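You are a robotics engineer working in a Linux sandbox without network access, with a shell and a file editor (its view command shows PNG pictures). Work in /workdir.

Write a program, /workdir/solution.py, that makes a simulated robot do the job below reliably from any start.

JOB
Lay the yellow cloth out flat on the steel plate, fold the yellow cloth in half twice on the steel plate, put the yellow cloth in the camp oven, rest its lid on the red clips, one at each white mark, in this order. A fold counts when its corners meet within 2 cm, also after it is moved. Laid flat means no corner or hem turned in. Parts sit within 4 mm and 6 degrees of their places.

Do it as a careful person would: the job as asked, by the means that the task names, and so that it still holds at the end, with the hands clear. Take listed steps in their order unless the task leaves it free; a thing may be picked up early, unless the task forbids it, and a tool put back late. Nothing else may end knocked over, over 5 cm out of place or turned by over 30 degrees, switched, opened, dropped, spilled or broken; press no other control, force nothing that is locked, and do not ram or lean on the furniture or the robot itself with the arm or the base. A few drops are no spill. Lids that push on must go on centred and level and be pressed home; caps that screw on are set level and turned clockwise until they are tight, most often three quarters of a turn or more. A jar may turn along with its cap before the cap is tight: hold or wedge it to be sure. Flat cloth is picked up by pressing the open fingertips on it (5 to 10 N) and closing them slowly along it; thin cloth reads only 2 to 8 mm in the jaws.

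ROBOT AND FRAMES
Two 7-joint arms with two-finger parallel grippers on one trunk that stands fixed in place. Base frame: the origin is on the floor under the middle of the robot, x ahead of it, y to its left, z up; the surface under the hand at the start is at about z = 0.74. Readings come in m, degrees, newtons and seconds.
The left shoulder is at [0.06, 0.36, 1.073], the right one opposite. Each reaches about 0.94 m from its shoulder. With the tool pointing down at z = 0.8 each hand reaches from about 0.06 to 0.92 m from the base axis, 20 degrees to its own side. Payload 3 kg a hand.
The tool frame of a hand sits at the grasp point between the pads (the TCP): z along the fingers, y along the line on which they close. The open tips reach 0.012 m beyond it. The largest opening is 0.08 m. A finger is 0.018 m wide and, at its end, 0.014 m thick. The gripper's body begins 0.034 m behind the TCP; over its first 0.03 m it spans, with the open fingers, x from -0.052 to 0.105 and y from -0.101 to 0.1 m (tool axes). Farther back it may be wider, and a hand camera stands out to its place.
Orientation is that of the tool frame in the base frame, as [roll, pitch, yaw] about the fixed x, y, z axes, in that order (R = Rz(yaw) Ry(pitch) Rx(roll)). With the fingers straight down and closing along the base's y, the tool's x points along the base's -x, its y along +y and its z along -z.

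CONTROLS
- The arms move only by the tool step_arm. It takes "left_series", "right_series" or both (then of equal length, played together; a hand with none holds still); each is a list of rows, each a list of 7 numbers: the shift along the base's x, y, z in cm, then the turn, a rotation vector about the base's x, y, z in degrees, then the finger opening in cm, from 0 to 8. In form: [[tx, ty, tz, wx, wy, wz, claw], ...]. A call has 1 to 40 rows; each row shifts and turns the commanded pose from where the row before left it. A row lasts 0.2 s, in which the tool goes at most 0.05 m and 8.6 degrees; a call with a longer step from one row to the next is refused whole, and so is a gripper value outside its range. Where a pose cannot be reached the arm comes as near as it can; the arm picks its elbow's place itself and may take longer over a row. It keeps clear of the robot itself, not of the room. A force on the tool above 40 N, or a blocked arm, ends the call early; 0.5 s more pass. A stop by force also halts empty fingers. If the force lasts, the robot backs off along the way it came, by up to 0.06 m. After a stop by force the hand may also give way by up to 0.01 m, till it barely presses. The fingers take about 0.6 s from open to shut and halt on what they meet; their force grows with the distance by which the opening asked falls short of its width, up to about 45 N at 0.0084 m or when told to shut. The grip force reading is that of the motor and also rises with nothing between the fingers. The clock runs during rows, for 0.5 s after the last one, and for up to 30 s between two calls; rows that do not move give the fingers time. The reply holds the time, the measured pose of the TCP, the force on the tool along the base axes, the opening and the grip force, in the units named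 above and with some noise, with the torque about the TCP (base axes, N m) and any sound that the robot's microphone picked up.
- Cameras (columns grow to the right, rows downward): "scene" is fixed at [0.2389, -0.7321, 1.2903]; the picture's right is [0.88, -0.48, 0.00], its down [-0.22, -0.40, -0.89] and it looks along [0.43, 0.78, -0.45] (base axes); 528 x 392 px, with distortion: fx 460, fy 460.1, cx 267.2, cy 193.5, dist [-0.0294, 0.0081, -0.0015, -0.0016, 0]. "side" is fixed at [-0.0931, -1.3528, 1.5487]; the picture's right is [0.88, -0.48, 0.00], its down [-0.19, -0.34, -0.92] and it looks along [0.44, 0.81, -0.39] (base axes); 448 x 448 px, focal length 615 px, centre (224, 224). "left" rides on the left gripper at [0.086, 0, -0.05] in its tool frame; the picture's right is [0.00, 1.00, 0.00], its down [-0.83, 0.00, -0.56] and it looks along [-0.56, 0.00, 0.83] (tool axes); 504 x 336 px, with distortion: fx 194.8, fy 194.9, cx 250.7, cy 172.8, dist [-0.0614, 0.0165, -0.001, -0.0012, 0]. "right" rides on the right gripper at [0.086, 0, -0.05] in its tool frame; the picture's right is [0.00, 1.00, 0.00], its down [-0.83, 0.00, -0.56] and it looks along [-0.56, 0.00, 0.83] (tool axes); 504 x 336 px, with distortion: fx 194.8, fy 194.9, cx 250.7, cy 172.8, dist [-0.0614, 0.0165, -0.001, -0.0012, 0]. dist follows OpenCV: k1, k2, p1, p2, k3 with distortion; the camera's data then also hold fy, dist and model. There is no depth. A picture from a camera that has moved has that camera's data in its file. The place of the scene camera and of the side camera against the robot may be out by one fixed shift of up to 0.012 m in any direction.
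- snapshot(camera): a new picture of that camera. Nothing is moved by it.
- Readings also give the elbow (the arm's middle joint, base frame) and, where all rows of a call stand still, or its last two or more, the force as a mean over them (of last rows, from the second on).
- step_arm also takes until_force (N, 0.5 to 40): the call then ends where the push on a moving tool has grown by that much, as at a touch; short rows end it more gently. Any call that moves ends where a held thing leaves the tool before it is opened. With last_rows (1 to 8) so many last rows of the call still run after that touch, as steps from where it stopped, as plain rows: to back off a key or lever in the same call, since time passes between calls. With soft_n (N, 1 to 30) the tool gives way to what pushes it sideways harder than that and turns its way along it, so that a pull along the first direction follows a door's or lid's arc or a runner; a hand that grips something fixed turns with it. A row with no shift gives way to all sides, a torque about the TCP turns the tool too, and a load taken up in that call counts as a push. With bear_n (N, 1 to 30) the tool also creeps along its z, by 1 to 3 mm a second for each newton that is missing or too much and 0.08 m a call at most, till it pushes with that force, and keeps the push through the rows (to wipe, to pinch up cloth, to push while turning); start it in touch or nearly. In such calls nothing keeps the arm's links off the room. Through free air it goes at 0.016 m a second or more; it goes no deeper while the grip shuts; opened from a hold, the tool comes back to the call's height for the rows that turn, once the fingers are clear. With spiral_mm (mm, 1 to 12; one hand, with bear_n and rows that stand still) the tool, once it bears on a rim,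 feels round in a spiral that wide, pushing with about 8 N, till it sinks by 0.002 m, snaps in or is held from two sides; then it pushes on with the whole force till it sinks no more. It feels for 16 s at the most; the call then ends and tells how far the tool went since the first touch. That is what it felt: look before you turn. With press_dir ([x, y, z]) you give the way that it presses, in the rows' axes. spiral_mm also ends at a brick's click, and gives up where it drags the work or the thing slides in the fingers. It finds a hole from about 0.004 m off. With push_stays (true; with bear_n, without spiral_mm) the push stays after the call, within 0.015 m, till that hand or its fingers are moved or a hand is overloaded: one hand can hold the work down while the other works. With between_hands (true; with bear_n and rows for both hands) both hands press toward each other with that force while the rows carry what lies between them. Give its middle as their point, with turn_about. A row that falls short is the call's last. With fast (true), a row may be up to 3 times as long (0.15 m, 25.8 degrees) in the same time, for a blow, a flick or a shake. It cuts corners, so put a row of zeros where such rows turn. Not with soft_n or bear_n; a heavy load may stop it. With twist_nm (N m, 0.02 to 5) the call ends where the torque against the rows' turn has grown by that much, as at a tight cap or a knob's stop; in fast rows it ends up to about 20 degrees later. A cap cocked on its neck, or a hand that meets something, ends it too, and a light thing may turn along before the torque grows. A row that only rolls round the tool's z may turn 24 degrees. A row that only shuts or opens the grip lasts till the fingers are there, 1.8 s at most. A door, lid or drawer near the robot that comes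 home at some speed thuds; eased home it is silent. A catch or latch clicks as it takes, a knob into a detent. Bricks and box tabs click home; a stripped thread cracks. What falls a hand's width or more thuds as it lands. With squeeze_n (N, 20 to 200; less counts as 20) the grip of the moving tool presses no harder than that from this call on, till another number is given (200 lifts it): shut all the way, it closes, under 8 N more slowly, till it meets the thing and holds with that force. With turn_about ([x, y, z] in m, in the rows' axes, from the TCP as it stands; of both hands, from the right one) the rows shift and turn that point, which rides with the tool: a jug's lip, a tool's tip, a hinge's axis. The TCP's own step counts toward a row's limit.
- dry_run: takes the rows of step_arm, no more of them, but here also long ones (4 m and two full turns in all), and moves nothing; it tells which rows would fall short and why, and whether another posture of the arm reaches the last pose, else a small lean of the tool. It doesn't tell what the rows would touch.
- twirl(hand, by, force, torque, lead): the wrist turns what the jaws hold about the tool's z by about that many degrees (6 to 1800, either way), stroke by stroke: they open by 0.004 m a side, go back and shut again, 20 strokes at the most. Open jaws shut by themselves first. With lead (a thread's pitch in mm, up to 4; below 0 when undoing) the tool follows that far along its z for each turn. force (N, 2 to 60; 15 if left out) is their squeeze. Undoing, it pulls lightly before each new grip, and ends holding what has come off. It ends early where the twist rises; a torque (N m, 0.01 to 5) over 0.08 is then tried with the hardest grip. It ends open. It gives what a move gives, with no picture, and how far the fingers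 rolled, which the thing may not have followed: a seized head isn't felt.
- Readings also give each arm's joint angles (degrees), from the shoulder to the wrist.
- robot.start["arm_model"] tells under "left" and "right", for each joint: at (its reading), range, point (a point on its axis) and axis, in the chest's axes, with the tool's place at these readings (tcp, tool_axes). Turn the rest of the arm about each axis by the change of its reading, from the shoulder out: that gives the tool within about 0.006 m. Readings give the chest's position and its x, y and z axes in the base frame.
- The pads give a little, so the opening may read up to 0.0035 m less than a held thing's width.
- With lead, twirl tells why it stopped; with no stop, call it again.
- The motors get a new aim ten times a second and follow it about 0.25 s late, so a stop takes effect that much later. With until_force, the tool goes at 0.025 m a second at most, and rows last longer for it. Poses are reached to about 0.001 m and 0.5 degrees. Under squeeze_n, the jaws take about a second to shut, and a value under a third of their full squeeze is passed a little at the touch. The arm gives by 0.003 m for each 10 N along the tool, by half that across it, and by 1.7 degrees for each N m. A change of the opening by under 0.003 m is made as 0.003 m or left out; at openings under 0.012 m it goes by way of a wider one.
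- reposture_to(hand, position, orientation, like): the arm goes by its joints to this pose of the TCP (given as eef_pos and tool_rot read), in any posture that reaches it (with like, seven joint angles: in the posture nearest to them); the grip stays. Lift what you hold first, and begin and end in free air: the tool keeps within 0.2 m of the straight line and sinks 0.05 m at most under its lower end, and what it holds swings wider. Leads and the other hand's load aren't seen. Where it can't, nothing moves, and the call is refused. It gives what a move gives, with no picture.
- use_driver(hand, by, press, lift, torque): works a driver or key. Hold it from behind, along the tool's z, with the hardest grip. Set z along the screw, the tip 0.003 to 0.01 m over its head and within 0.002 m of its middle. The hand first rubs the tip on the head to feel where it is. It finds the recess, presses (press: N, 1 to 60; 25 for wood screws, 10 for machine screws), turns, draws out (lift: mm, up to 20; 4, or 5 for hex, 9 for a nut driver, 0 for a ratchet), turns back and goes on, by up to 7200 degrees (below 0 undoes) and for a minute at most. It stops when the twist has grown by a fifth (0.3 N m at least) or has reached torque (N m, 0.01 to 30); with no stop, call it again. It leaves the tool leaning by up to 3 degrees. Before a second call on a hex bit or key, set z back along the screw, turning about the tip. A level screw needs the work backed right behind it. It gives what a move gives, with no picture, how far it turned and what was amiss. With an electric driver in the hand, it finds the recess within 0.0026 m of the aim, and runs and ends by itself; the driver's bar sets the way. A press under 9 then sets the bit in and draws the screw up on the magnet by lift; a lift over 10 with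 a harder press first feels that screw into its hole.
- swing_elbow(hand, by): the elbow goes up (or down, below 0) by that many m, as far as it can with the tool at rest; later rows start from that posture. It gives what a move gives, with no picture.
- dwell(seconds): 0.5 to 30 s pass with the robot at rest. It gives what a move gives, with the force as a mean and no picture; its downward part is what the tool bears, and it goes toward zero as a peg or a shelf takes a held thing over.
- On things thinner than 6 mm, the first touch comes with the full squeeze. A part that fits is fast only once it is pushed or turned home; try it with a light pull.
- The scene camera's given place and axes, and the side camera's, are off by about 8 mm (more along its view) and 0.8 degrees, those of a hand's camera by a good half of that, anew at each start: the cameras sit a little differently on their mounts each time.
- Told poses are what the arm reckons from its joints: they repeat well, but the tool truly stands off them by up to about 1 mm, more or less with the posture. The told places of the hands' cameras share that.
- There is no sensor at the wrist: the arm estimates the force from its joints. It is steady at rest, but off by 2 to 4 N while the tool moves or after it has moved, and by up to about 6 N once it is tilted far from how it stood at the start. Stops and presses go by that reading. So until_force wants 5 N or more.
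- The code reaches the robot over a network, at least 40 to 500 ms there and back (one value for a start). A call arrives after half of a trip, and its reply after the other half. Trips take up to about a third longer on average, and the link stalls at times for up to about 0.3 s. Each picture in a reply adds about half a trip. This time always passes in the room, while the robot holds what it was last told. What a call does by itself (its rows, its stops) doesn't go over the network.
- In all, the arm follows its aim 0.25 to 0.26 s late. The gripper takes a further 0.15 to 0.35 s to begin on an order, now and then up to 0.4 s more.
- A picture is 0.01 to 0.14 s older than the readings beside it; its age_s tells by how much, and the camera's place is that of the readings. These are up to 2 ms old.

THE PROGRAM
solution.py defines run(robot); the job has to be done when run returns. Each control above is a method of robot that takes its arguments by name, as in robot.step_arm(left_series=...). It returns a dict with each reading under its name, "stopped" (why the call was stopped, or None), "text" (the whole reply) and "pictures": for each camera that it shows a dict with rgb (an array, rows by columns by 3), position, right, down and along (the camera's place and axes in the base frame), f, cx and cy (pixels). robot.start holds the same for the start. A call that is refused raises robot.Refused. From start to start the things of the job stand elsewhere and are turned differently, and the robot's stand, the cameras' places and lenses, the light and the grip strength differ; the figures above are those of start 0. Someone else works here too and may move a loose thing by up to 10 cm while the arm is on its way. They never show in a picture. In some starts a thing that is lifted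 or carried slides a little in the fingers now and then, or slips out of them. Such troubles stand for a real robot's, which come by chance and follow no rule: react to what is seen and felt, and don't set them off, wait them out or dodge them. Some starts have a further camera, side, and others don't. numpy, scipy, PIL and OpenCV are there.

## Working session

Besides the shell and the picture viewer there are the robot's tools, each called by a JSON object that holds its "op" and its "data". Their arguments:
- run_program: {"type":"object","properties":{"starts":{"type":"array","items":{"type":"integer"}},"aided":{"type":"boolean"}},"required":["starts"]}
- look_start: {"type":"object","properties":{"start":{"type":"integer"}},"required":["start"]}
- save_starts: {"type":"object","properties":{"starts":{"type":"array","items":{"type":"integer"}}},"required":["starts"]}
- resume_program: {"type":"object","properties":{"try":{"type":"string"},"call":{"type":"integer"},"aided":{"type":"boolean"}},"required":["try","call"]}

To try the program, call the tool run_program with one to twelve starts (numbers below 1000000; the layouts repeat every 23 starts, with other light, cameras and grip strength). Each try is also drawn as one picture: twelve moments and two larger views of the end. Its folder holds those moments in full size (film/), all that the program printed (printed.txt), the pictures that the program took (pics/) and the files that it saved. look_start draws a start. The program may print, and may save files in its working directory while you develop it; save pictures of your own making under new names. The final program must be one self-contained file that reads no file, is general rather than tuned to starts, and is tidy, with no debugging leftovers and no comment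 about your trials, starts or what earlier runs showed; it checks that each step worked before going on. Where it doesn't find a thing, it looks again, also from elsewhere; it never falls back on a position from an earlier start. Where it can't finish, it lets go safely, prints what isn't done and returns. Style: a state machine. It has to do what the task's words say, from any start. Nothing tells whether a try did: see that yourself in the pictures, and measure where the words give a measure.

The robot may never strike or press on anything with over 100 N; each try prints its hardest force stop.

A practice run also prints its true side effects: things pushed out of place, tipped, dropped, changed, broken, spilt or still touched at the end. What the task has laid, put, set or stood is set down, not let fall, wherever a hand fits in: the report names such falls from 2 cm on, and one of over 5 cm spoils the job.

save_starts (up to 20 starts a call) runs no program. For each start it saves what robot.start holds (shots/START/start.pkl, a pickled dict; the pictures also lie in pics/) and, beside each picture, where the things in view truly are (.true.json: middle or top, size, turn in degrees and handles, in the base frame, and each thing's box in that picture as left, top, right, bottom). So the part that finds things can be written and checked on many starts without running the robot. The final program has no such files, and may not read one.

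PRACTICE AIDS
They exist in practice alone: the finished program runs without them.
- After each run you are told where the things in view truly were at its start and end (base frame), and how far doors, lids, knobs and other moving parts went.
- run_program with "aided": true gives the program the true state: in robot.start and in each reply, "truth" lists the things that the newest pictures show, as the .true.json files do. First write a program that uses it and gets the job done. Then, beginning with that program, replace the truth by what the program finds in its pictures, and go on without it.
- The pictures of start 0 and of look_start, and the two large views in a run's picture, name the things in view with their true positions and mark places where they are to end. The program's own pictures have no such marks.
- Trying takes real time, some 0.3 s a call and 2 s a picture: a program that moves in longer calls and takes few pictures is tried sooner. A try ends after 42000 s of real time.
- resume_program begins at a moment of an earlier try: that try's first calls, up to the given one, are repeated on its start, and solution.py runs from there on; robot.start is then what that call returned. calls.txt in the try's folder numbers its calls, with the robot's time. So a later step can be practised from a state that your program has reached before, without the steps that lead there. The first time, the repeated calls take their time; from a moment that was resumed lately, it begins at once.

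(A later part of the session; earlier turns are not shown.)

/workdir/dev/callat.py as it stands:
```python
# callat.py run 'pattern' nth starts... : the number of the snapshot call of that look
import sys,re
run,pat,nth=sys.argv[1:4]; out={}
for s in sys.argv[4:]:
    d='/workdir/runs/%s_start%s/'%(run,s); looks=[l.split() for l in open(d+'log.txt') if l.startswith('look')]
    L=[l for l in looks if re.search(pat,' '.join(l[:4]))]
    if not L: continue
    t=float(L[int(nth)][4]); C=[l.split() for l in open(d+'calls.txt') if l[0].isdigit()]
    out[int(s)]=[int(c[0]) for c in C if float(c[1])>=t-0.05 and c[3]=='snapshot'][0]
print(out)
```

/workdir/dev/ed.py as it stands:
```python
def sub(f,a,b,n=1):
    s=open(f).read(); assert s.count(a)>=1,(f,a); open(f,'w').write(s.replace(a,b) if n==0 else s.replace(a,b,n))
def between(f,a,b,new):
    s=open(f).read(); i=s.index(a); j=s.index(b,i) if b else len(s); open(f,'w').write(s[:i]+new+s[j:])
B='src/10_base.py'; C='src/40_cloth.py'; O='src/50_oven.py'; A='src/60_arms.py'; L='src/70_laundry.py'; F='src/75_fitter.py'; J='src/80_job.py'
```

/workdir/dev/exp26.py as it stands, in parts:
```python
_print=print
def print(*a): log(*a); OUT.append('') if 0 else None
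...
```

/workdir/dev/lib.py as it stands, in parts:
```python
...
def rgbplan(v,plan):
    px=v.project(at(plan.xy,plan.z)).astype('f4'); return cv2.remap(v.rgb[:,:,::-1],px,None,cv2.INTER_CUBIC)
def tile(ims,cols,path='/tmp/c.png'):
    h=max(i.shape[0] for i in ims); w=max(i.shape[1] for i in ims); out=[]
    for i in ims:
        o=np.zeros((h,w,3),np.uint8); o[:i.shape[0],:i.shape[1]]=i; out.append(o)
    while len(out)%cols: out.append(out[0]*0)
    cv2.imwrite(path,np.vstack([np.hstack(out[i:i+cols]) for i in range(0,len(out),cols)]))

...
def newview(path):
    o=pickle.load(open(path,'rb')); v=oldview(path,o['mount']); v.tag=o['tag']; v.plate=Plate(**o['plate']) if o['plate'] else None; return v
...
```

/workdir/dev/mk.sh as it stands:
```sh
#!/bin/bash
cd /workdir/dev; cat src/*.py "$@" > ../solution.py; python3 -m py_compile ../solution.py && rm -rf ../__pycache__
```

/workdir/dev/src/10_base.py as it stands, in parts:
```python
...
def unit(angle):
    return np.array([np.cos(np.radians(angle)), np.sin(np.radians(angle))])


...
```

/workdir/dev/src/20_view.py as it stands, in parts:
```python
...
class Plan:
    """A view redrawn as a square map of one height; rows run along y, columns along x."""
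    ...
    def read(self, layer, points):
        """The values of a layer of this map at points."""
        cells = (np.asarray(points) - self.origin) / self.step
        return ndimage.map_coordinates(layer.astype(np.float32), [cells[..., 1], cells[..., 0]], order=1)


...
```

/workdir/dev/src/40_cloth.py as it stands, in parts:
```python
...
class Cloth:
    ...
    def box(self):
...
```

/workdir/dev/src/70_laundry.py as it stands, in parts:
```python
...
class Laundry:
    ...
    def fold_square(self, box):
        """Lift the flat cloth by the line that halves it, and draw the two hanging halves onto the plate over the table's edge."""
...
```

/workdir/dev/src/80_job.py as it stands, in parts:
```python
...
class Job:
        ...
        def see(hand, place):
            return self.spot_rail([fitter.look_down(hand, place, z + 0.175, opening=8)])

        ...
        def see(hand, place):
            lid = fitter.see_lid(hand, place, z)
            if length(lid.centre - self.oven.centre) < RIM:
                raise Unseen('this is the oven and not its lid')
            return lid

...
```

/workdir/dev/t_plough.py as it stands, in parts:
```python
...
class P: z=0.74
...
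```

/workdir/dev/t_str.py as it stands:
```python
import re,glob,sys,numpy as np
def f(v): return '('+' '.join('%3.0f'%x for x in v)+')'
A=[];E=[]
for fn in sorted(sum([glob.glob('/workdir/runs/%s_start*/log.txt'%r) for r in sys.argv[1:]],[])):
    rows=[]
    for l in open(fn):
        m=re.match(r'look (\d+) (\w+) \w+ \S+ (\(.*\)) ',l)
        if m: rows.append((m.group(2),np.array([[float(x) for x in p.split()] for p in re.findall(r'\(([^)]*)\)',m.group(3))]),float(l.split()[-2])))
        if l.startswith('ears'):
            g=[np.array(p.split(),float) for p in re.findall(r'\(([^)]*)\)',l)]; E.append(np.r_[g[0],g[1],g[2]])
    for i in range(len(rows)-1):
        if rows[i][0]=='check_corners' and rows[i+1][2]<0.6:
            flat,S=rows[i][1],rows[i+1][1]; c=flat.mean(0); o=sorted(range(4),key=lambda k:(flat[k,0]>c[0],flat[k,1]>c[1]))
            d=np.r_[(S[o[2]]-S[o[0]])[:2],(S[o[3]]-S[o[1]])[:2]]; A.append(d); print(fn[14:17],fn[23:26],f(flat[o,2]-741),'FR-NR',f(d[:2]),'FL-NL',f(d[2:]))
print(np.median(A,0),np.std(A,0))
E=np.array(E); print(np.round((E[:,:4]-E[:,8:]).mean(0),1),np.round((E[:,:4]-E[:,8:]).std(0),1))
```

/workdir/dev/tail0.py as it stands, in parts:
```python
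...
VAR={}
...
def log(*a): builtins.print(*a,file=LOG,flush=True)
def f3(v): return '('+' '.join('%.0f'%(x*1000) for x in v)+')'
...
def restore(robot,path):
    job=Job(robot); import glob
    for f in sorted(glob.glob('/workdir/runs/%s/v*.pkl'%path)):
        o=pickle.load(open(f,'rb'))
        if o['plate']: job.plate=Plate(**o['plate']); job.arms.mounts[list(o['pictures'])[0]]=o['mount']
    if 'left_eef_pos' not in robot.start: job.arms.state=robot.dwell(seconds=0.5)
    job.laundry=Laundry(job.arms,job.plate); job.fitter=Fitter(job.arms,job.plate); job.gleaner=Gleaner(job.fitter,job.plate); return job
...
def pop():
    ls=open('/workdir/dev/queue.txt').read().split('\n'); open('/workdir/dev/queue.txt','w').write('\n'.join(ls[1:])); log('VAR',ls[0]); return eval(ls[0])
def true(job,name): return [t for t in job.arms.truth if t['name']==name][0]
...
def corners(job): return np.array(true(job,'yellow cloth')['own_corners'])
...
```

```bash
cd /workdir/dev; cat lib.py | sed -n 8,60p; cat > t_box.py <<'E'
import re,glob,sys,numpy as np
def f(v): return '('+' '.join('%3.0f'%x for x in v)+')'
for fn in sorted(sum([glob.glob('/workdir/runs/%s_start*/log.txt'%r) for r in sys.argv[1:]],[])):
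    rows=[]; txt=open(fn).read()
    for m in re.finditer(r'look (\d+) (\w+) \w+ \S+ (\(.*\)) (\S+) \S+\n(Box\([^\n]*(?:\n [ ]+[^\n]*)*)?',txt):
        rows.append((m.group(2),np.array([[float(x) for x in p.split()] for p in re.findall(r'\(([^)]*)\)',m.group(3))]),float(m.group(4)),m.group(5),m.group(1)))
    for i in range(len(rows)-1):
        if rows[i][0]=='check_corners' and rows[i+1][2]<0.6 and rows[i+1][3]:
            flat,S=rows[i][1],rows[i+1][1]; c=flat.mean(0); o=sorted(range(4),key=lambda k:(flat[k,0]>c[0],flat[k,1]>c[1]))
            d=np.r_[(S[o[2]]-S[o[0]]),(S[o[3]]-S[o[1]])]
            B=[np.array(eval(x),float)*1000 for x in re.findall(r'array\((\[[^\]]*\])',rows[i+1][3])]
            print(fn[14:17],fn[23:26],rows[i+1][4],f(d[:3]),f(d[3:]),f(B[1]),f(B[2]),f(B[3]))
E
python3 t_box.py 144 146
```

```text
def rgbplan(v,plan):
    px=v.project(at(plan.xy,plan.z)).astype('f4'); return cv2.remap(v.rgb[:,:,::-1],px,None,cv2.INTER_CUBIC)
def tile(ims,cols,path='/tmp/c.png'):
    h=max(i.shape[0] for i in ims); w=max(i.shape[1] for i in ims); out=[]
    for i in ims:
        o=np.zeros((h,w,3),np.uint8); o[:i.shape[0],:i.shape[1]]=i; out.append(o)
    while len(out)%cols: out.append(out[0]*0)
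    cv2.imwrite(path,np.vstack([np.hstack(out[i:i+cols]) for i in range(0,len(out),cols)]))

def draw_cloth(v,c,label=''):
    im=rgbplan(v,c.plan).copy(); P=lambda p:tuple(np.round((np.asarray(p)[:2]-c.plan.origin)/c.plan.step).astype(int).tolist())
    for p in c.outline[::2]: im[P(p)[1],P(p)[0]]=(255,255,0)
    H=c.hems(1 if 'heap' in label else 2)
    for h in H:
        cv2.line(im,P(h.start),P(h.end),(0,0,255) if h.shade>0 else (255,0,255),2)
        if h.leg_at_start: cv2.circle(im,P(h.start),5,(0,255,0),2)
    for t in getattr(v,'truth',[]):
        if t['name']=='yellow cloth':
            for p in t['own_corners']: cv2.circle(im,P(p),3,(255,0,0),-1)
    im=np.ascontiguousarray(im.transpose(1,0,2)[::-1,::-1])
    cv2.putText(im,'%s %.2f %s'%(label,c.area/CLOTH**2,'' if c.whole else 'cut'),(4,14),0,0.5,(0,255,255))
    cv2.putText(im,' '.join('%.0f'%(h.span*1000) for h in H),(4,32),0,0.5,(0,255,255))
    return im

def newview(path):
    o=pickle.load(open(path,'rb')); v=oldview(path,o['mount']); v.tag=o['tag']; v.plate=Plate(**o['plate']) if o['plate'] else None; return v
_dc=draw_cloth
def draw_cloth(v,c,label=''):
    im=_dc(v,c,label); n=im.shape[0]-1
    g=max(c.hem_grips(),key=lambda g:g.worth-0.0004*abs(wrap(g.yaw)),default=None)
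    if g and 'heap' not in label:
        for p,o in zip(g.points,g.corners):
            q=(p-c.plan.origin)/c.plan.step; cv2.drawMarker(im,(int(n-q[1]),int(n-q[0])),(0,160,0) if o else (0,0,0),cv2.MARKER_TILTED_CROSS,12,3)
    return im
144 307 20 ( 18   2   0) (  1   3  -5) (136 274) (  8   2   6   3) (  0   0   3   7)
144 309 23 (  4  -5  -1) (  2   0  -8) (137 276) (  3   2   5   3) (  0   1   3   0)
144 312 51 ( -4  31  -9) (  8   4  -3) (137 277) (  7   5   3   5) (  5   2   0   8)
144 315 22 (  4  -2  -7) (  8   1  -3) (136 277) (  6   2   3   2) (  0   2   0   1)
146 316 25 ( -1   3  -2) (  4  -2  -3) (137 278) (  2   2   4   4) (  0   0   1   0)
146 319 25 (  6   4  -2) (  3  -2  -1) (140 279) (  1   2   3   3) (  0   0   2   0)
146 320 48 (-20  15  -3) ( -6  26 -16) (137 283) (  3   3   4   7) (  0   2  14   5)
146 320 70 (  2   2  -5) (  0   2  -2) (139 277) (  3   2   3   3) (  0   2   2   0)
146 321 20 ( 12   6   0) ( 11   6  -1) (136 278) (  7   3   6   3) (  0   3   3   6)
146 322 30 (  2  -5  -1) (  2  -4  -1) (139 277) (  7   3   5   3) (  0   3   4   4)
146 322 92 (  2   5  -5) (  7  11  -8) (138 278) (  3   4   5   3) (  0   4   1   0)
146 323 25 (  8   3  -2) (  2   4   0) (137 277) (  1   1   5   2) (  0   3   2   0)
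146 327 42 (  2   6  -2) (  3   7 -17) (137 278) (  3   2   3   2) (  0   1   0   0)
```

```bash
cd /workdir/dev; cat > t_show.py <<'E'
from lib import *
ims=[]
for a in sys.argv[3:]:
    run,s,n=a.split('_'); v=newview('/workdir/runs/%s_start%s/v%03d.pkl'%(run,s,int(n)))
    T=np.array([t for t in v.truth if t['name']=='yellow cloth'][0]['own_corners']); c=np.array([t for t in v.truth if t['name']=='yellow cloth'][0]['centre'][:2])
    R=float(sys.argv[2]); z=0.741 if c[1]>-0.1 else 0.768
    plan=Plan(v,c,R,z,2*R/480); im=rgbplan(v,plan).copy(); P=lambda p:tuple(np.round((np.asarray(p)[:2]-plan.origin)/plan.step).astype(int).tolist())
    for k,p in enumerate(T):
        q=v.place[:2]+(p[:2]-v.place[:2])*(v.place[2]-z)/(v.place[2]-p[2]); cv2.circle(im,P(q),2,[(255,0,0),(0,0,255),(0,160,0),(255,0,255)][np.argsort(np.argsort(T[:,2]))[k]],-1)
    im=np.ascontiguousarray(im.transpose(1,0,2)[::-1,::-1]); cv2.putText(im,a+' '+v.tag,(4,14),0,0.5,(0,255,255)); ims.append(im)
tile(ims,int(sys.argv[1]))
E
grep -n '^look' ../runs/146_start317/log.txt | grep -n 'offer_end\|check_corners\|fold_again\|offer\|stow' | cut -c1-60 | tail -22;  grep '^look' ../runs/146_start321/log.txt | sed -n 17,32p | cut -c1-130
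```

```text
19:141:look 19 check_corners left 263.9 (620 -20 741)(892 -2
20:143:look 20 check_corners left 266.5 (620 -20 741)(892 -2
66:867:look 66 check_corners left 1564.9 (891 -25 751)(631 -
67:869:look 67 check_corners left 1567.4 (891 -25 751)(631 -
69:887:look 69 check_corners left 1600.9 (891 -25 751)(631 -
70:889:look 70 check_corners left 1603.5 (891 -25 751)(631 -
72:907:look 72 check_corners left 1627.4 (891 -25 751)(631 -
73:909:look 73 check_corners left 1630.0 (891 -25 751)(631 -
84:1049:look 84 check_corners left 1881.5 (610 247 745)(621 
85:1051:look 85 check_corners left 1884.0 (610 247 745)(621 
87:1069:look 87 check_corners left 1907.9 (610 247 745)(619 
88:1071:look 88 check_corners left 1910.5 (610 247 745)(619 
92:1124:look 92 offer_end left 2017.5 (805 165 749)(537 166 
93:1136:look 93 fold_again left 2053.2 (581 152 741)(685 163
94:1137:look 94 fold_again right 2053.2 (581 152 741)(685 16
101:1200:look 101 offer left 2155.2 (524 166 731)(532 163 75
102:1203:look 102 stow right 2159.8 (524 166 731)(532 163 75
103:1221:look 103 check_stowed right 2202.1 (769 -328 767)(7
look 17 inspect left 285.7 (621 -22 741)(890 -22 742)(894 250 741)(617 250 741) 0.98 0.749
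look 18 check_corners left 288.2 (621 -22 741)(890 -22 742)(894 250 741)(617 250 741) 0.98 0.749
look 19 check_corners left 291.3 (621 -22 741)(890 -22 742)(894 250 741)(617 250 741) 0.98 0.749
look 20 inspect left 345.2 (593 -16 741)(605 -10 741)(603 266 741)(592 260 742) 0.5 0.764
look 21 inspect left 378.6 (585 159 741)(591 148 741)(867 159 741)(859 169 742) 0.49 0.764
look 22 offer_end left 407.4 (529 167 738)(534 156 739)(809 154 741)(802 165 742) 0.5 0.763
look 23 fold_again left 446.1 (684 166 861)(686 153 853)(574 151 742)(585 170 742) 0.29 0.861
look 24 fold_again right 446.1 (684 166 861)(686 153 853)(574 151 742)(585 170 742) 0.29 0.861
look 25 inspect left 468.1 (573 166 742)(577 156 744)(570 149 743)(581 169 742) 0.26 0.767
look 26 draw_oven right 480.6 (573 166 742)(577 156 744)(570 149 743)(581 169 742) 0.26 0.767
look 27 draw_oven right 508.5 (573 166 742)(577 156 744)(570 149 743)(581 169 742) 0.26 0.767
look 28 inspect left 519.0 (573 166 742)(577 156 744)(570 149 743)(581 169 742) 0.26 0.767
look 29 offer left 546.7 (526 167 738)(529 156 740)(522 149 737)(533 169 739) 0.27 0.767
look 30 stow right 551.4 (526 167 738)(529 156 740)(522 149 737)(533 169 739) 0.27 0.767
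look 31 check_stowed right 597.9 (773 -370 769)(784 -367 770)(796 -374 769)(771 -371 768) 0.27 0.792
look 32 check_clips right 600.1 (773 -370 769)(784 -367 770)(796 -374 769)(771 -371 768) 0.27 0.792
```

```bash
cd /workdir/dev; python3 t_show.py 3 0.16 146_321_17 146_321_20 146_321_21 146_316_25 146_317_89 146_317_90; cp /tmp/c.png /tmp/d.png; python3 t_show.py 3 0.1 146_321_25 146_321_31 146_317_95 146_317_103 146_316_30 146_324_27
```

```text
(no output)
```

View /tmp/d.png

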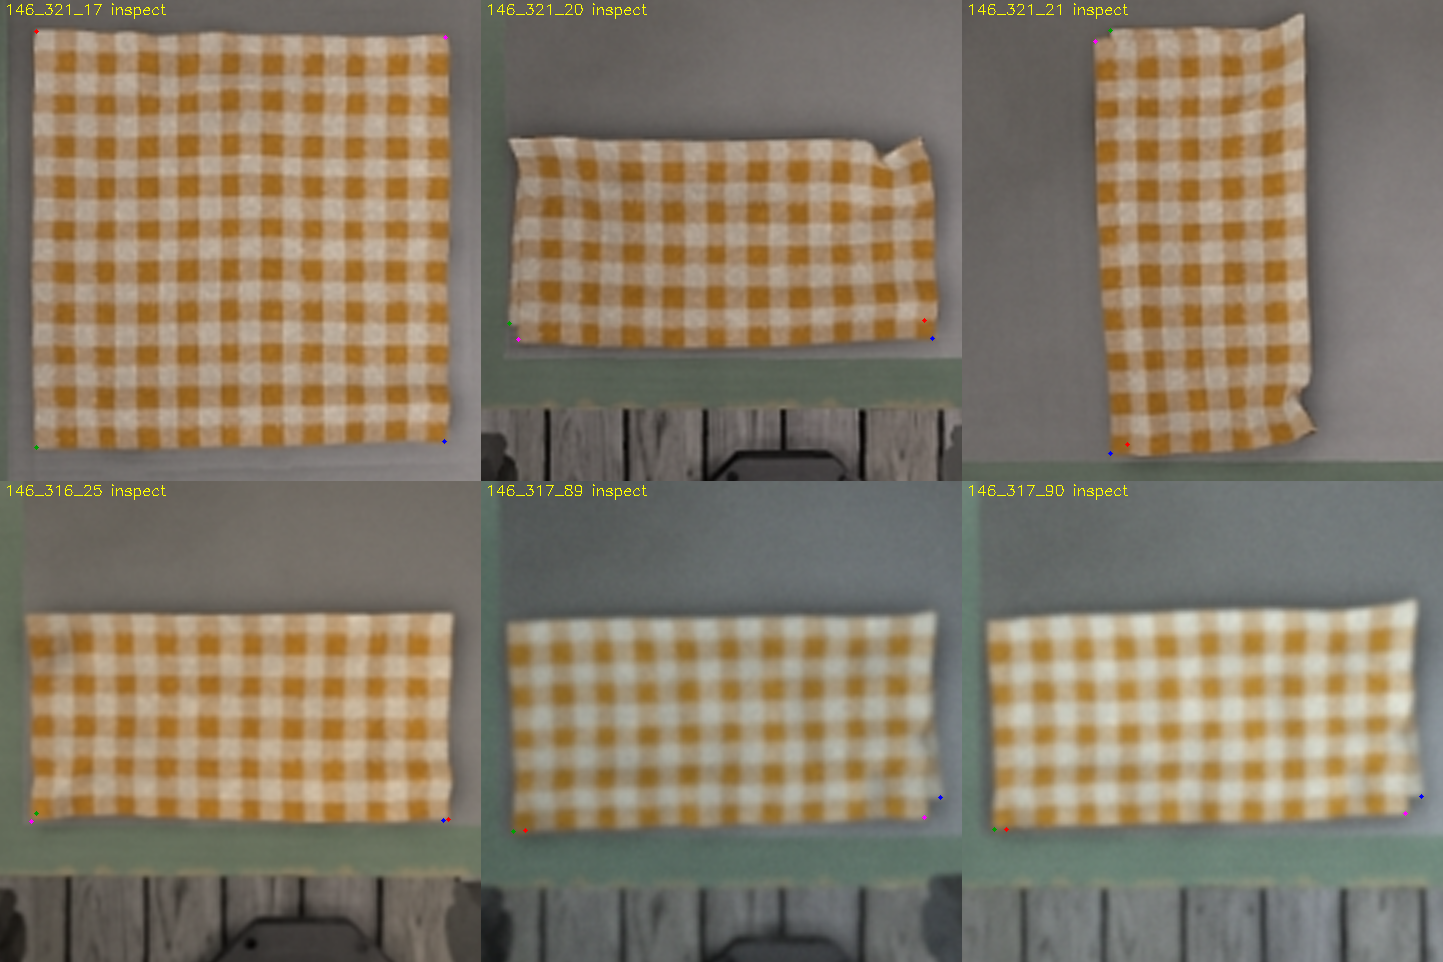

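View /tmp/c.png

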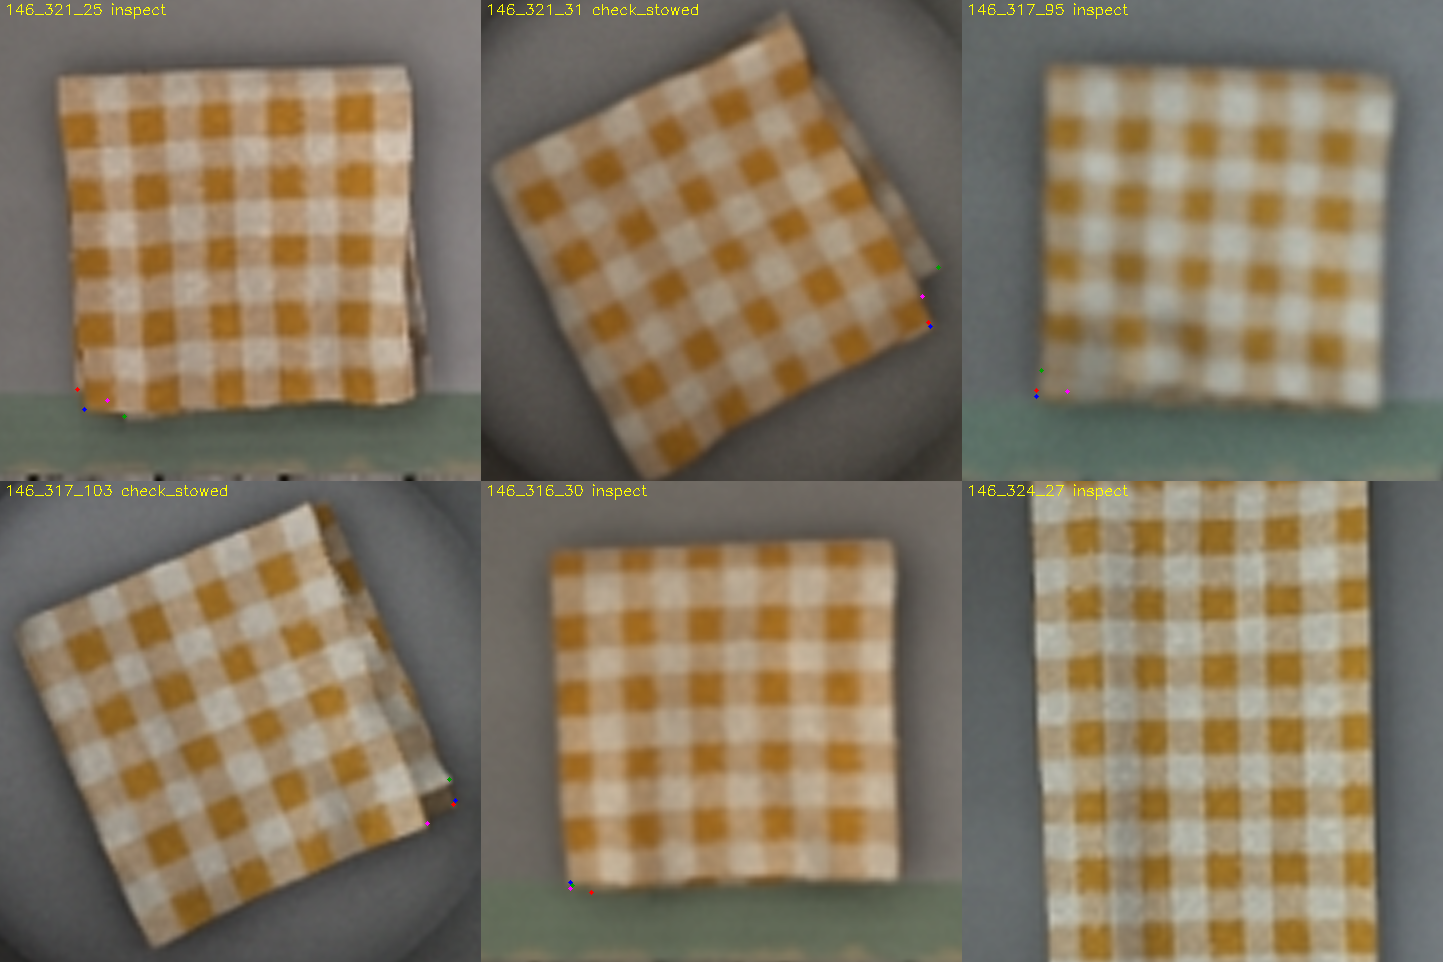

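```bash
cd /workdir/dev; python3 t_str.py 134 144 | cut -c1-80; grep -n 'middle = arms\|spacing, middle' src_old*/70_laundry.py | cut -c1-150; python3 t_cor.py 134 144 | cut -c1-8,58-200
```

```text
134 200 (  0   0   0   1) FR-NR (  5   6) FL-NL (  4   4)
134 201 (  7   0   0   0) FR-NR (  0  -3) FL-NL (  8  -2)
134 202 (  0   7   0   0) FR-NR (  3   2) FL-NL (  4   6)
134 203 (  6   0   0   0) FR-NR (  1   1) FL-NL (  4  -2)
134 204 (  0  16   1   1) FR-NR (  4   0) FL-NL (  1   2)
134 205 (  0   2   1   0) FR-NR (  5   1) FL-NL ( -2   0)
134 206 (  0   6   1   0) FR-NR (  6   1) FL-NL (  2   0)
134 207 (  0  10   0   0) FR-NR ( 10   0) FL-NL (  4  -2)
134 208 (  0   0   0   0) FR-NR (  2  -1) FL-NL (  4  -2)
134 209 (  0   0   0   0) FR-NR (  9   2) FL-NL (  1   2)
134 210 (  0   0   0   1) FR-NR ( 10   2) FL-NL (  6   2)
134 211 (  0   1   0   0) FR-NR (  6   4) FL-NL (  4   2)
144 304 (  0   4   1   0) FR-NR (  6   3) FL-NL (  7   2)
144 305 (  4   9   2   0) FR-NR ( -2   9) FL-NL ( 17  14)
144 305 (  6  10   1   4) FR-NR (  9   3) FL-NL (  6   4)
144 305 (  2  15   3   3) FR-NR ( 10   1) FL-NL ( -4   7)
144 306 ( 12   0   0   0) FR-NR (  1  -5) FL-NL (  4  -3)
144 307 (  0   3   1   0) FR-NR ( 18   2) FL-NL (  1   3)
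144 308 (  1   8   0   4) FR-NR (  7  -7) FL-NL (  1  -4)
144 309 (  0   9   1   0) FR-NR (  4  -5) FL-NL (  2   0)
144 310 (  0   0   5   0) FR-NR (  5   2) FL-NL (  2   3)
144 311 (  0   0   0   0) FR-NR (  7   2) FL-NL (  4   1)
144 312 (  0   0   1   0) FR-NR (  7   2) FL-NL (  4   1)
144 312 ( 12   5   8   2) FR-NR ( -4  31) FL-NL (  8   4)
144 313 (  0   2   1   0) FR-NR (  5   4) FL-NL (  7   1)
144 314 (  0   1   1   0) FR-NR (  5   3) FL-NL (  2   1)
144 315 (  7   2   1   0) FR-NR (  4  -2) FL-NL (  8   1)
[5. 2. 4. 1.] [4.26714246 6.54728501 3.82469056 3.53815185]
[-1.5 -0.8 -1.   1.2] [2.4 3.  3.2 3.2]
src_old5/70_laundry.py:254:        arms, spacing, middle = self.arms, 0.2, box.centre - 0.0025 * unit(box.yaw)
src_old6/70_laundry.py:256:        arms, spacing, middle = self.arms, 0.2, box.centre - 0.0025 * unit(box.yaw)
src_old7/70_laundry.py:256:        arms, spacing, middle = self.arms, 0.2, box.centre - 0.0045 * unit(box.yaw)
134 200 ack ( -3   1  10)(  5   3   0)( -2  -5   5)( -1   0   3) 13/11 oven z (  9   0   6   2) 11/ 9
134 201 ack (  3  -0  15)(  1   4   0)( -1  -0   4)( -2  -4   2) 16/ 9 oven z ( 14   0   4   3) 22/19
134 202 ack ( -0  -0   4)(  2   3   0)(  0  -2   3)( -2  -0   1)  6/ 6 oven z (  2   0   2   0) 96/96
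134 203 ack (  0   1   9)(  0   2   0)( -1  -0   5)(  0  -2   2)  9/ 4 oven z (  9   0   7   2) 14/12
134 204 ack ( -2  -1   5)(  4   4   0)( -2  -4   3)( -0   0   1) 10/10 oven z (  5   0   3   1)  6/ 6
134 205 ack ( -1   0   5)(  1   2   0)( -1  -5   3)(  0   2   2)  8/ 7 oven z (  5   0   3   1) 11/10
134 206 ack ( -3  -0   4)(  5   5   0)( -2  -5   2)(  1   1   1) 12/12 oven z (  5   0   3   1)  8/ 8
134 207 ack ( -2   0   3)(  2   5   0)( -3  -8   3)(  2   2   2) 14/14 oven z (  4   0   3   1)  9/ 9
134 208 ack ( -0  -1   5)(  4   4   0)( -2  -3   2)( -0   0   1)  9/ 9 oven z (  4   0   1   1) 11/11
134 209 ack ( -2   3   4)(  6   4   0)( -2  -4   3)( -0  -2   2) 12/11 oven z (  6   0   5   3) 12/11
134 210 ack ( -4  -0   6)(  6   6   0)( -2  -8   4)( -0   2   3) 16/16 oven z (  5   0   4   2)  8/ 7
134 211 ack ( -3   2   5)(  6   4   0)( -1  -4   4)( -1  -2   2) 12/11 oven z (  5   0   5   3)  9/ 9
144 304 ack ( -3   0   4)(  5   4   0)( -2  -4   2)(  1  -0   1) 12/11 oven z (  3   0   3   1)  5/ 5
144 305 ack ( -1   2   9)(  2   4   0)(  0  -6  10)( -2  -0   4) 14/ 9 oven z (  8   0  10   6) 11/10
144 306 ack (  2  -2  16)(  1   4   0)( -1  -0   6)( -1  -1   2) 17/ 6 oven z ( 16   0   4   2) 18/ 8
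144 307 ack (  1   4   4)(  2   8   0)(  0 -16   3)( -4   4   1) 23/23 oven z (  3   0   3   2) 19/18
144 308 ack (  2   2   8)( -1   2   0)( -4  -3   8)(  3  -0   5) 10/ 8 oven z ( 10   0  13   7) 20/17
144 309 ack (  7   4   8)( -2  -2   0)( -2  -2   3)( -2   0   2) 13/11 oven z (  5   0   3   2) 14/13
144 310 ack (  1   2   5)(  3   2   0)( -0  -2   3)( -3  -2   2)  7/ 7 oven z (  5   0   3   2) 10/10
144 311 ack ( -1   0   5)(  4   4   0)( -2  -5   4)( -0   1   2) 12/11 oven z (  6   0   5   3)  7/ 5
144 313 ack ( -3   2   5)(  6   4   0)( -3  -3   3)(  0  -4   2) 12/11 oven z (  4   0   3   1) 11/10
144 314 ack (  0   2   5)(  1   2   0)(  2  -2   3)( -3  -2   2)  6/ 6 oven z (  3   0   4   2) 11/11
144 315 ack ( -2  -2  15)(  4   5   0)( -2  -1   6)(  0  -2   2) 18/ 9 oven z ( 18   0   7   4) 18/ 7
```

```bash
cd /workdir/dev; n=$(grep -n 'look 19 check_corners' ../runs/146_start321/log.txt | cut -d: -f1); sed -n "$n,$((n+24))p" ../runs/146_start321/log.txt | cut -c1-200; cat > t_f1.py <<'E'
import re,glob,sys,numpy as np
def f(v): return '('+' '.join('%3.0f'%x for x in v)+')'
def pts(s): return np.array([[float(x) for x in p.split()] for p in re.findall(r'\(([^)]*)\)',s)])
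for fn in sorted(sum([glob.glob('/workdir/runs/%s_start*/log.txt'%r) for r in sys.argv[1:]],[])):
    L=open(fn).read().split('\n'); K=[i for i,l in enumerate(L) if l.startswith('look')]
    for i,j in zip(K,K[1:]):
        if ' check_corners ' in L[i] and '(' in L[j] and float(L[j].split()[-2])<0.6:
            flat,S=pts(L[i]),pts(L[j]); c=flat.mean(0); o=sorted(range(4),key=lambda k:(flat[k,0]>c[0],flat[k,1]>c[1]))
            P=[l for l in L[i:j] if 'bear_n' in l and ' l(' in l and ' r(' in l]
            if not P: continue
            a,b=(flat[o[0]]+flat[o[2]])[:2]/2,(flat[o[1]]+flat[o[3]])[:2]/2; t=(b-a)/np.linalg.norm(b-a); n=np.array([t[1],-t[0]])
            g=lambda l:[pts(x)[0,:2] for x in re.findall(r' [lr](\([^)]*\))',l)]
            off=[(p-a)@n for p in g(P[0])]; side=[(p-(a+b)/2)@t for p in g(P[0])]
            W=[re.findall(r' w([\d.]+)',l) for l in L[L.index(P[-1]):j] if ' l(' in l and ' r(' in l][:4]
            d=np.r_[(S[o[2]]-S[o[0]]),(S[o[3]]-S[o[1]])]; B=' '.join(L[j+1:j+4]); B=[np.array(eval(x),float)*1000 for x in re.findall(r'array\((\[[^\]]*\])',B)]
            print(fn[14:17],fn[23:26],'%3s'%L[j].split()[1],f(flat[o,2]-741),'off',f(off),f(side),*['/'.join(w) for w in W[:4:3]],f(d[:3]),f(d[3:]),'%2.0f'%max(np.linalg.norm(d[:2]),np.linalg.norm(d[3:5])),*[f(x) for x in B[1:4]],'%.0f'%(1000*float(L[j].split()[-1])-741))
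E
python3 t_f1.py 134 144 146
```

```text
look 19 check_corners left 291.3 (621 -22 741)(890 -22 742)(894 250 741)(617 250 741) 0.98 0.749
ears (0 3 -1 0) gaps (0 0 1 0) true z (0 0 0 1) d (2 1 4 2)
  293.8 l(620 -6 1017) q-15/-38/26 y-179 w35.5 F(-1 0 -2) r(612 -267 992) q-20/20/51 y-90 w34.9 F(-2 1 0)  
  299.8 l(645 274 963) q20/6/48 y-90 w35.5 F(-1 -0 1) r(646 -66 963) q7/9/48 y-90 w34.9 F(0 0 1)  
  302.0 l(751 213 851) q17/-2/46 y-90 w35.5 F(-1 0 -1) r(750 14 851) q5/5/55 y-90 w34.9 F(-2 0 -0)  
  303.7 l(750 214 788) q16/-3/41 y-90 w35.5 F(-2 -0 0) r(750 13 787) q5/6/50 y-90 w34.9 F(-1 1 0)  
  305.0 l(750 214 760) q16/-4/39 y-90 w35.5 F(-1 -0 0) r(750 13 762) q5/6/49 y-90 w34.9 F(-0 1 1)  
  307.3 l(751 212 755) q15/-4/38 y-90 w34.5 F(-3 0 7) r(750 15 755) q5/6/49 y-90 w34.9 F(-2 0 6) {'bear_n': 7} 
  312.2 l(751 211 755) q16/-4/38 y-90 w1.8 F(-3 -1 6) r(751 16 755) q5/6/49 y-90 w2.2 F(0 0 7) {'bear_n': 7} 
  313.6 l(751 211 755) q16/-4/38 y-90 w1.8 F(-4 -1 8) r(751 16 755) q5/6/49 y-90 w2.2 F(0 0 7) {'bear_n': 7} 
  316.7 l(651 224 907) q22/2/41 y-90 w1.8 F(-2 -2 -2) r(650 24 906) q5/8/46 y-90 w2.2 F(-0 2 -1)  
  320.0 l(491 225 803) q24/11/14 y-90 w1.8 F(-1 -2 0) r(492 25 803) q-5/28/22 y-90 w2.2 F(-1 3 1)  
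  323.5 l(704 224 768) q13/-0/25 y-90 w1.8 F(-1 -3 1) r(703 24 768) q-9/23/36 y-90 w2.2 F(-2 2 -0)  
  330.4 l(704 225 768) q13/-0/25 y-90 w29.7 F(-1 2 0) r(703 24 768) q-9/23/36 y-90 w30.1 F(-0 0 -1)  
  332.6 l(730 224 792) q14/-0/30 y-91 w29.7 F(-1 -0 0) r(731 24 793) q-10/22/41 y-89 w30.1 F(0 0 -1)  
  333.8 l(730 225 841) q15/0/34 y-91 w29.7 F(-1 -2 -1) r(731 24 841) q-11/21/44 y-89 w30.1 F(1 0 -1)  
  337.3 l(730 226 883) q16/1/38 y-91 w29.7 F(-1 0 -0) r(565 -274 993) q-20/13/41 y-89 w30.1 F(-0 1 1)  
  339.5 l(730 224 980) q15/3/49 y-91 w79.6 F(0 -1 0)  
  343.1 l(620 124 1017) q-20/-41/16 y-179 w79.6 F(-0 0 0)  
  345.2 l(619 125 1018) q-20/-41/17 y-179 w79.6 F(-1 0 -1)  
look 20 inspect left 345.2 (593 -16 741)(605 -10 741)(603 266 741)(592 260 742) 0.5 0.764
Box(centre=array([0.65591998, 0.12352211]), yaw=np.float64(-0.1497790978494787), size=array([0.1360615 , 0.27803204]), side_gaps=array([0.00675785, 0.00291608, 0.00635226, 0.0030899 ]), corner_gaps=ar
  347.7 r(564 -276 992) q-20/13/41 y-89 w30.1 F(0 0 0)  
  349.1 l(660 109 1018) q-18/-33/18 y-179 w79.6 F(-1 -0 -0)  
  356.0 l(656 124 883) q10/-7/44 y30 w79.6 F(-0 0 0)  
134 200  26 (  0   0   0   1) off (  0   1) (102 -96) 2.0/2.1 2.0/2.0 (  5   6  -2) (  4   4  -1)  8 (138 277) (  1   2   2   3) (  0   3   4   0) 13
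134 201  33 (  7   0   0   0) off ( -3  -2) ( 96 -100) 1.9/1.9 1.9/1.9 (  0  -3 -10) (  8  -2  -2)  8 14
134 202  20 (  0   7   0   0) off ( -1   0) ( 99 -99) 2.0/2.0 2.0/2.0 (  3   2  -1) (  4   6  -6)  7 14
134 203  21 (  6   0   0   0) off (  0  -1) ( 98 -99) 2.0/2.4 2.0/2.4 (  1   1  -4) (  4  -2  -2)  4 13
134 204  25 (  0  16   1   1) off ( -2  -2) ( 99 -98) 2.0/2.0 2.0/2.0 (  4   0   0) (  1   2 -15)  4 15
134 205  20 (  0   2   1   0) off ( -2  -2) ( 98 -99) 2.3/2.3 2.3/2.3 (  5   1   0) ( -2   0  -3)  5 15
134 206  20 (  0   6   1   0) off ( -2  -2) ( 98 -98) 2.0/2.0 2.0/2.0 (  6   1   0) (  2   0  -6)  6 (137 277) (  3   3   4   2) (  0   0   1   0) 15
134 207  23 (  0  10   0   0) off ( -3  -3) (100 -98) 2.0/2.8 2.0/2.0 ( 10   0   0) (  4  -2  -9) 10 14
134 208  32 (  0   0   0   0) off ( -0  -1) ( 99 -98) 1.9/1.9 1.9/1.9 (  2  -1  -1) (  4  -2  -1)  4 24
134 209  28 (  0   0   0   0) off ( -3   0) (101 -96) 1.9/1.9 1.9/1.9 (  9   2  -2) (  1   2  -1)  9 14
134 210  26 (  0   0   0   1) off ( -4  -2) (100 -97) 2.0/2.0 2.0/2.0 ( 10   2  -1) (  6   2  -1) 10 14
134 211  36 (  0   1   0   0) off (  0  -0) (102 -96) 2.2/2.2 2.2/2.2 (  6   4  -2) (  4   2  -2)  7 14
144 304  20 (  0   4   1   0) off ( -0  -1) (100 -98) 2.0/2.0 2.0/2.0 (  6   3   0) (  7   2  -5)  7 15
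144 305  28 (  4   9   2   0) off ( -4  -3) ( 98 -99) 2.1/2.1 2.1/2.1 ( -2   9  -6) ( 17  14 -12) 22 25
144 305  52 (  6  10   1   4) off ( -1   1) ( 99 -98) 2.1/2.1 1.8/2.1 (  9   3  -6) (  6   4  -9)  9 13
144 305 102 (  2  15   3   3) off ( -2   0) (100 -98) 2.4/2.1 2.4/1.8 ( 10   1   2) ( -4   7 -19) 10 20
144 306  29 ( 12   0   0   0) off ( -1  -2) ( 98 -99) 2.0/2.0 2.0/2.0 (  1  -5 -14) (  4  -3  -2)  5 15
144 307  20 (  0   3   1   0) off ( -3  -3) ( 98 -98) 2.0/2.3 2.0/2.3 ( 18   2   0) (  1   3  -5) 18 (136 274) (  8   2   6   3) (  0   0   3   7) 25
144 308  36 (  1   8   0   4) off ( -1   0) ( 99 -99) 2.2/2.2 2.2/2.2 (  7  -7   0) (  1  -4  -7) 10 13
144 309  23 (  0   9   1   0) off ( -4  -3) ( 97 -100) 2.0/2.0 2.0/2.0 (  4  -5  -1) (  2   0  -8)  6 (137 276) (  3   2   5   3) (  0   1   3   0) 15
144 310  24 (  0   0   5   0) off ( -2  -3) ( 99 -98) 3.1/2.6 2.1/2.3 (  5   2  -2) (  2   3  -1)  5 13
144 311  26 (  0   0   0   0) off ( -1  -0) (100 -97) 2.1/2.3 2.1/2.1 (  7   2  -2) (  4   1  -2)  7 14
144 312  21 (  0   0   1   0) off ( -1  -1) (102 -96) 1.9/2.1 1.9/1.9 (  7   2   0) (  4   1  -1)  7 14
144 312  51 ( 12   5   8   2) off ( -2  -1) (100 -98) 1.9/2.6 1.9/2.4 ( -4  31  -9) (  8   4  -3) 31 (137 277) (  7   5   3   5) (  5   2   0   8) 26
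144 313  21 (  0   2   1   0) off (  2   1) (101 -98) 2.1/2.1 2.1/2.1 (  5   4  -1) (  7   1  -5)  7 15
144 314  20 (  0   1   1   0) off ( -1  -3) ( 98 -101) 2.6/2.0 2.0/2.0 (  5   3  -1) (  2   1  -2)  6 16
144 315  22 (  7   2   1   0) off (  0   1) (100 -98) 2.1/2.1 2.1/2.1 (  4  -2  -7) (  8   1  -3)  8 (136 277) (  6   2   3   2) (  0   2   0   1) 21
146 316  25 (  1  10   1   0) off ( -0  -4) (101 -96) 4.0/2.9 2.1/2.1 ( -1   3  -2) (  4  -2  -3)  4 (137 278) (  2   2   4   4) (  0   0   1   0) 15
146 317  21 (  0   3   1   0) off ( -6  -4) ( 99 -98) 5.3/2.1 2.1/2.1 (-19  18   0) ( 12  17  -4) 26 24
146 317  89 (  9   4   2   0) off ( -2  -4) (101 -96) 2.1/2.1 2.1/2.1 ( 12 -14  -9) (  0  -7  -4) 18 26
146 318  22 (  0   4   0   0) off ( -2  -2) ( 98 -98) 2.1/2.1 2.1/2.1 (  6   2  -1) (  3   1  -4)  6 14
146 319  25 (  0   0   0   1) off ( -1   1) (100 -97) 2.2/2.2 2.2/2.2 (  6   4  -2) (  3  -2  -1)  7 (140 279) (  1   2   3   3) (  0   0   2   0) 13
146 320  48 (  1  14   1   0) off ( -6  -3) (104 -94) 2.1/2.4 2.1/2.4 (-20  15  -3) ( -6  26 -16) 27 (137 283) (  3   3   4   7) (  0   2  14   5) 16
146 320  70 (  3   0  11   2) off ( -2  -1) ( 99 -99) 2.8/2.1 2.5/2.1 (  2   2  -5) (  0   2  -2)  3 (139 277) (  3   2   3   3) (  0   2   2   0) 14
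146 321  20 (  0   0   1   0) off ( -4  -6) ( 98 -99) 1.8/2.2 1.8/2.2 ( 12   6   0) ( 11   6  -1) 13 (136 278) (  7   3   6   3) (  0   3   3   6) 23
146 322  30 (  0   0   0   0) off (  2  -0) ( 98 -99) 2.0/2.0 2.0/2.0 (  2  -5  -1) (  2  -4  -1)  5 (139 277) (  7   3   5   3) (  0   3   4   4) 22
146 322  92 (  5   7   4   1) off ( -1  -0) (101 -97) 2.2/2.0 2.2/2.0 (  2   5  -5) (  7  11  -8) 13 (138 278) (  3   4   5   3) (  0   4   1   0) 15
146 323  25 (  0   0   0   0) off ( -4  -2) (100 -98) 2.1/2.1 2.1/2.1 (  8   3  -2) (  2   4   0)  9 (137 277) (  1   1   5   2) (  0   3   2   0) 14
146 324  25 (  0   0   0   0) off ( -3  -2) (101 -97) 2.0/3.0 2.0/2.0 (  7   0  -2) (  4   0  -2)  7 14
146 325  26 (  0   3   0   1) off ( -4  -2) (101 -98) 1.9/1.9 1.9/1.9 (  6   2  -2) (  2   5  -4)  6 13
146 326  29 (  0  12   2   0) off ( -2  -2) ( 99 -99) 2.3/1.8 2.3/1.8 (  6   0  -1) ( -1   1 -11)  6 15
146 327  42 (  0  14   1   1) off ( -1  -1) (100 -98) 1.9/1.9 1.9/1.9 (  2   6  -2) (  3   7 -17)  8 (137 278) (  3   2   3   2) (  0   1   0   0) 17
```

```bash
cd /workdir/dev; python3 - <<'E'
from ed import *
sub(L,"arms, spacing, middle = self.arms, 0.2, box.centre - 0.0045 * unit(box.yaw)","arms, spacing, middle = self.arms, 0.2, box.centre - 0.002 * unit(box.yaw)")
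E
cat > exp47.py <<'E'
def run(robot):
    V=pop(); job=restore(robot,V['run']); VAR.update(V); arms=job.arms; L=job.laundry
    TAG[0]='check_corners'; box=L.see().box(); flat=corners(job); c=flat.mean(0); o=sorted(range(4),key=lambda k:(flat[k,0]>c[0],flat[k,1]>c[1]))
    box.centre=box.centre+(V['off']/1000+0.002)*unit(box.yaw)
    ap=L.approach_pair; L.approach_pair=lambda m,s,y,op: ap(m,s,y,V.get('open',op))
    pi=L.pinch; L.pinch=lambda h: pi(h,force=V.get('force',7))
    try:
        L.fold_square(box); TAG[0]='inspect'; b=L.see().box(); S=corners(job)
        _print(V,f3(S[o[2]]-S[o[0]]),f3(S[o[3]]-S[o[1]]),f3(b.size),f3(b.side_gaps),f3(b.corner_gaps),true(job,'yellow cloth')['top_z'])
    except Trouble as t: _print(V,t)
E
python3 - <<'E'
open('/workdir/dev/queue.txt','w').write('\n'.join("dict(run='146_start321',off=%s,open=%s)"%(o,p) for p in (3.5,4.5) for o in (-6,-2,2,5)))
E
./mk.sh tail0.py exp47.py; python3 callat.py 146 'check_corners' 0 321 324 323
```

```text
{321: 141, 324: 223, 323: 237}
```

{"op": "resume_program", "data": {"try": "146_start321", "call": 141, "aided": true}}

```text
start 321: the program crashed; ended at 355 s after 28 calls; force stops 0; side effects: none; picture: runs/147_start321/film.png
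truly, at the start (base frame, m): yellow cloth middle [0.676, 0.537, 0.759], its own corners [[0.672, 0.545, 0.741], [0.682, 0.451, 0.746], [0.697, 0.455, 0.763], [0.602, 0.611, 0.741]], 29% lying open; steel plate top [0.765, 0.085, 0.74], turned -90.0 degrees; oven top [0.825, -0.282, 0.766], turned -104.0 degrees; camp oven middle [0.825, -0.282, 0.786], turned -104.0 degrees; rim clip middle [0.597, -0.129, 0.76], turned -90.0 degrees; rim clip middle [0.597, -0.183, 0.76], turned -90.0 degrees; rim clip middle [0.597, -0.237, 0.76], turned -90.0 degrees; rim clip middle [0.597, -0.291, 0.76], turned -90.0 degrees; rim clip middle [0.597, -0.345, 0.76], turned -90.0 degrees; camp oven lid middle [0.906, 0.435, 0.766], turned -86.0 degrees; clip board middle [0.597, -0.237, 0.752], turned -90.0 degrees
truly, at the end (base frame, m): yellow cloth middle [0.656, 0.124, 0.743], its own corners [[0.605, -0.021, 0.741], [0.582, -0.003, 0.741], [0.603, 0.272, 0.741], [0.589, 0.247, 0.743]], 51% lying open; steel plate top [0.765, 0.085, 0.74], turned -90.0 degrees; oven top [0.825, -0.282, 0.766], turned -104.0 degrees; camp oven middle [0.825, -0.282, 0.786], turned -104.0 degrees; rim clip middle [0.597, -0.129, 0.76], turned -90.0 degrees; rim clip middle [0.597, -0.183, 0.76], turned -90.0 degrees; rim clip middle [0.597, -0.237, 0.76], turned -90.0 degrees; rim clip middle [0.597, -0.291, 0.76], turned -90.0 degrees; rim clip middle [0.597, -0.345, 0.76], turned -90.0 degrees; camp oven lid middle [0.906, 0.435, 0.766], turned -86.0 degrees; clip board middle [0.597, -0.237, 0.752], turned -90.0 degrees
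Traceback (most recent call last):
  File "solution.py", line 2418, in run
    _print(V,f3(S[o[2]]-S[o[0]]),f3(S[o[3]]-S[o[1]]),f3(b.size),f3(b.side_gaps),f3(b.corner_gaps),true(job,'yellow cloth')['top_z'])
    ^^^^^^
NameError: name '_print' is not defined. Did you mean: 'print'?
```

{"op": "resume_program", "data": {"try": "146_start321", "call": 141, "aided": true}}

```text
start 321: the program crashed; ended at 347 s after 28 calls; force stops 0; side effects: none; picture: runs/148_start321/film.png
truly, at the start (base frame, m): yellow cloth middle [0.676, 0.537, 0.759], its own corners [[0.672, 0.545, 0.741], [0.682, 0.451, 0.746], [0.697, 0.455, 0.763], [0.602, 0.611, 0.741]], 29% lying open; steel plate top [0.765, 0.085, 0.74], turned -90.0 degrees; oven top [0.825, -0.282, 0.766], turned -104.0 degrees; camp oven middle [0.825, -0.282, 0.786], turned -104.0 degrees; rim clip middle [0.597, -0.129, 0.76], turned -90.0 degrees; rim clip middle [0.597, -0.183, 0.76], turned -90.0 degrees; rim clip middle [0.597, -0.237, 0.76], turned -90.0 degrees; rim clip middle [0.597, -0.291, 0.76], turned -90.0 degrees; rim clip middle [0.597, -0.345, 0.76], turned -90.0 degrees; camp oven lid middle [0.906, 0.435, 0.766], turned -86.0 degrees; clip board middle [0.597, -0.237, 0.752], turned -90.0 degrees
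truly, at the end (base frame, m): yellow cloth middle [0.651, 0.124, 0.743], its own corners [[0.59, -0.014, 0.742], [0.593, -0.013, 0.741], [0.584, 0.26, 0.741], [0.582, 0.259, 0.742]], 50% lying open; steel plate top [0.765, 0.085, 0.74], turned -90.0 degrees; oven top [0.825, -0.282, 0.766], turned -104.0 degrees; camp oven middle [0.825, -0.282, 0.786], turned -104.0 degrees; rim clip middle [0.597, -0.129, 0.76], turned -90.0 degrees; rim clip middle [0.597, -0.183, 0.76], turned -90.0 degrees; rim clip middle [0.597, -0.237, 0.76], turned -90.0 degrees; rim clip middle [0.597, -0.291, 0.76], turned -90.0 degrees; rim clip middle [0.597, -0.345, 0.76], turned -90.0 degrees; camp oven lid middle [0.906, 0.435, 0.766], turned -86.0 degrees; clip board middle [0.597, -0.237, 0.752], turned -90.0 degrees
Traceback (most recent call last):
  File "solution.py", line 2418, in run
    _print(V,f3(S[o[2]]-S[o[0]]),f3(S[o[3]]-S[o[1]]),f3(b.size),f3(b.side_gaps),f3(b.corner_gaps),true(job,'yellow cloth')['top_z'])
    ^^^^^^
NameError: name '_print' is not defined. Did you mean: 'print'?
```

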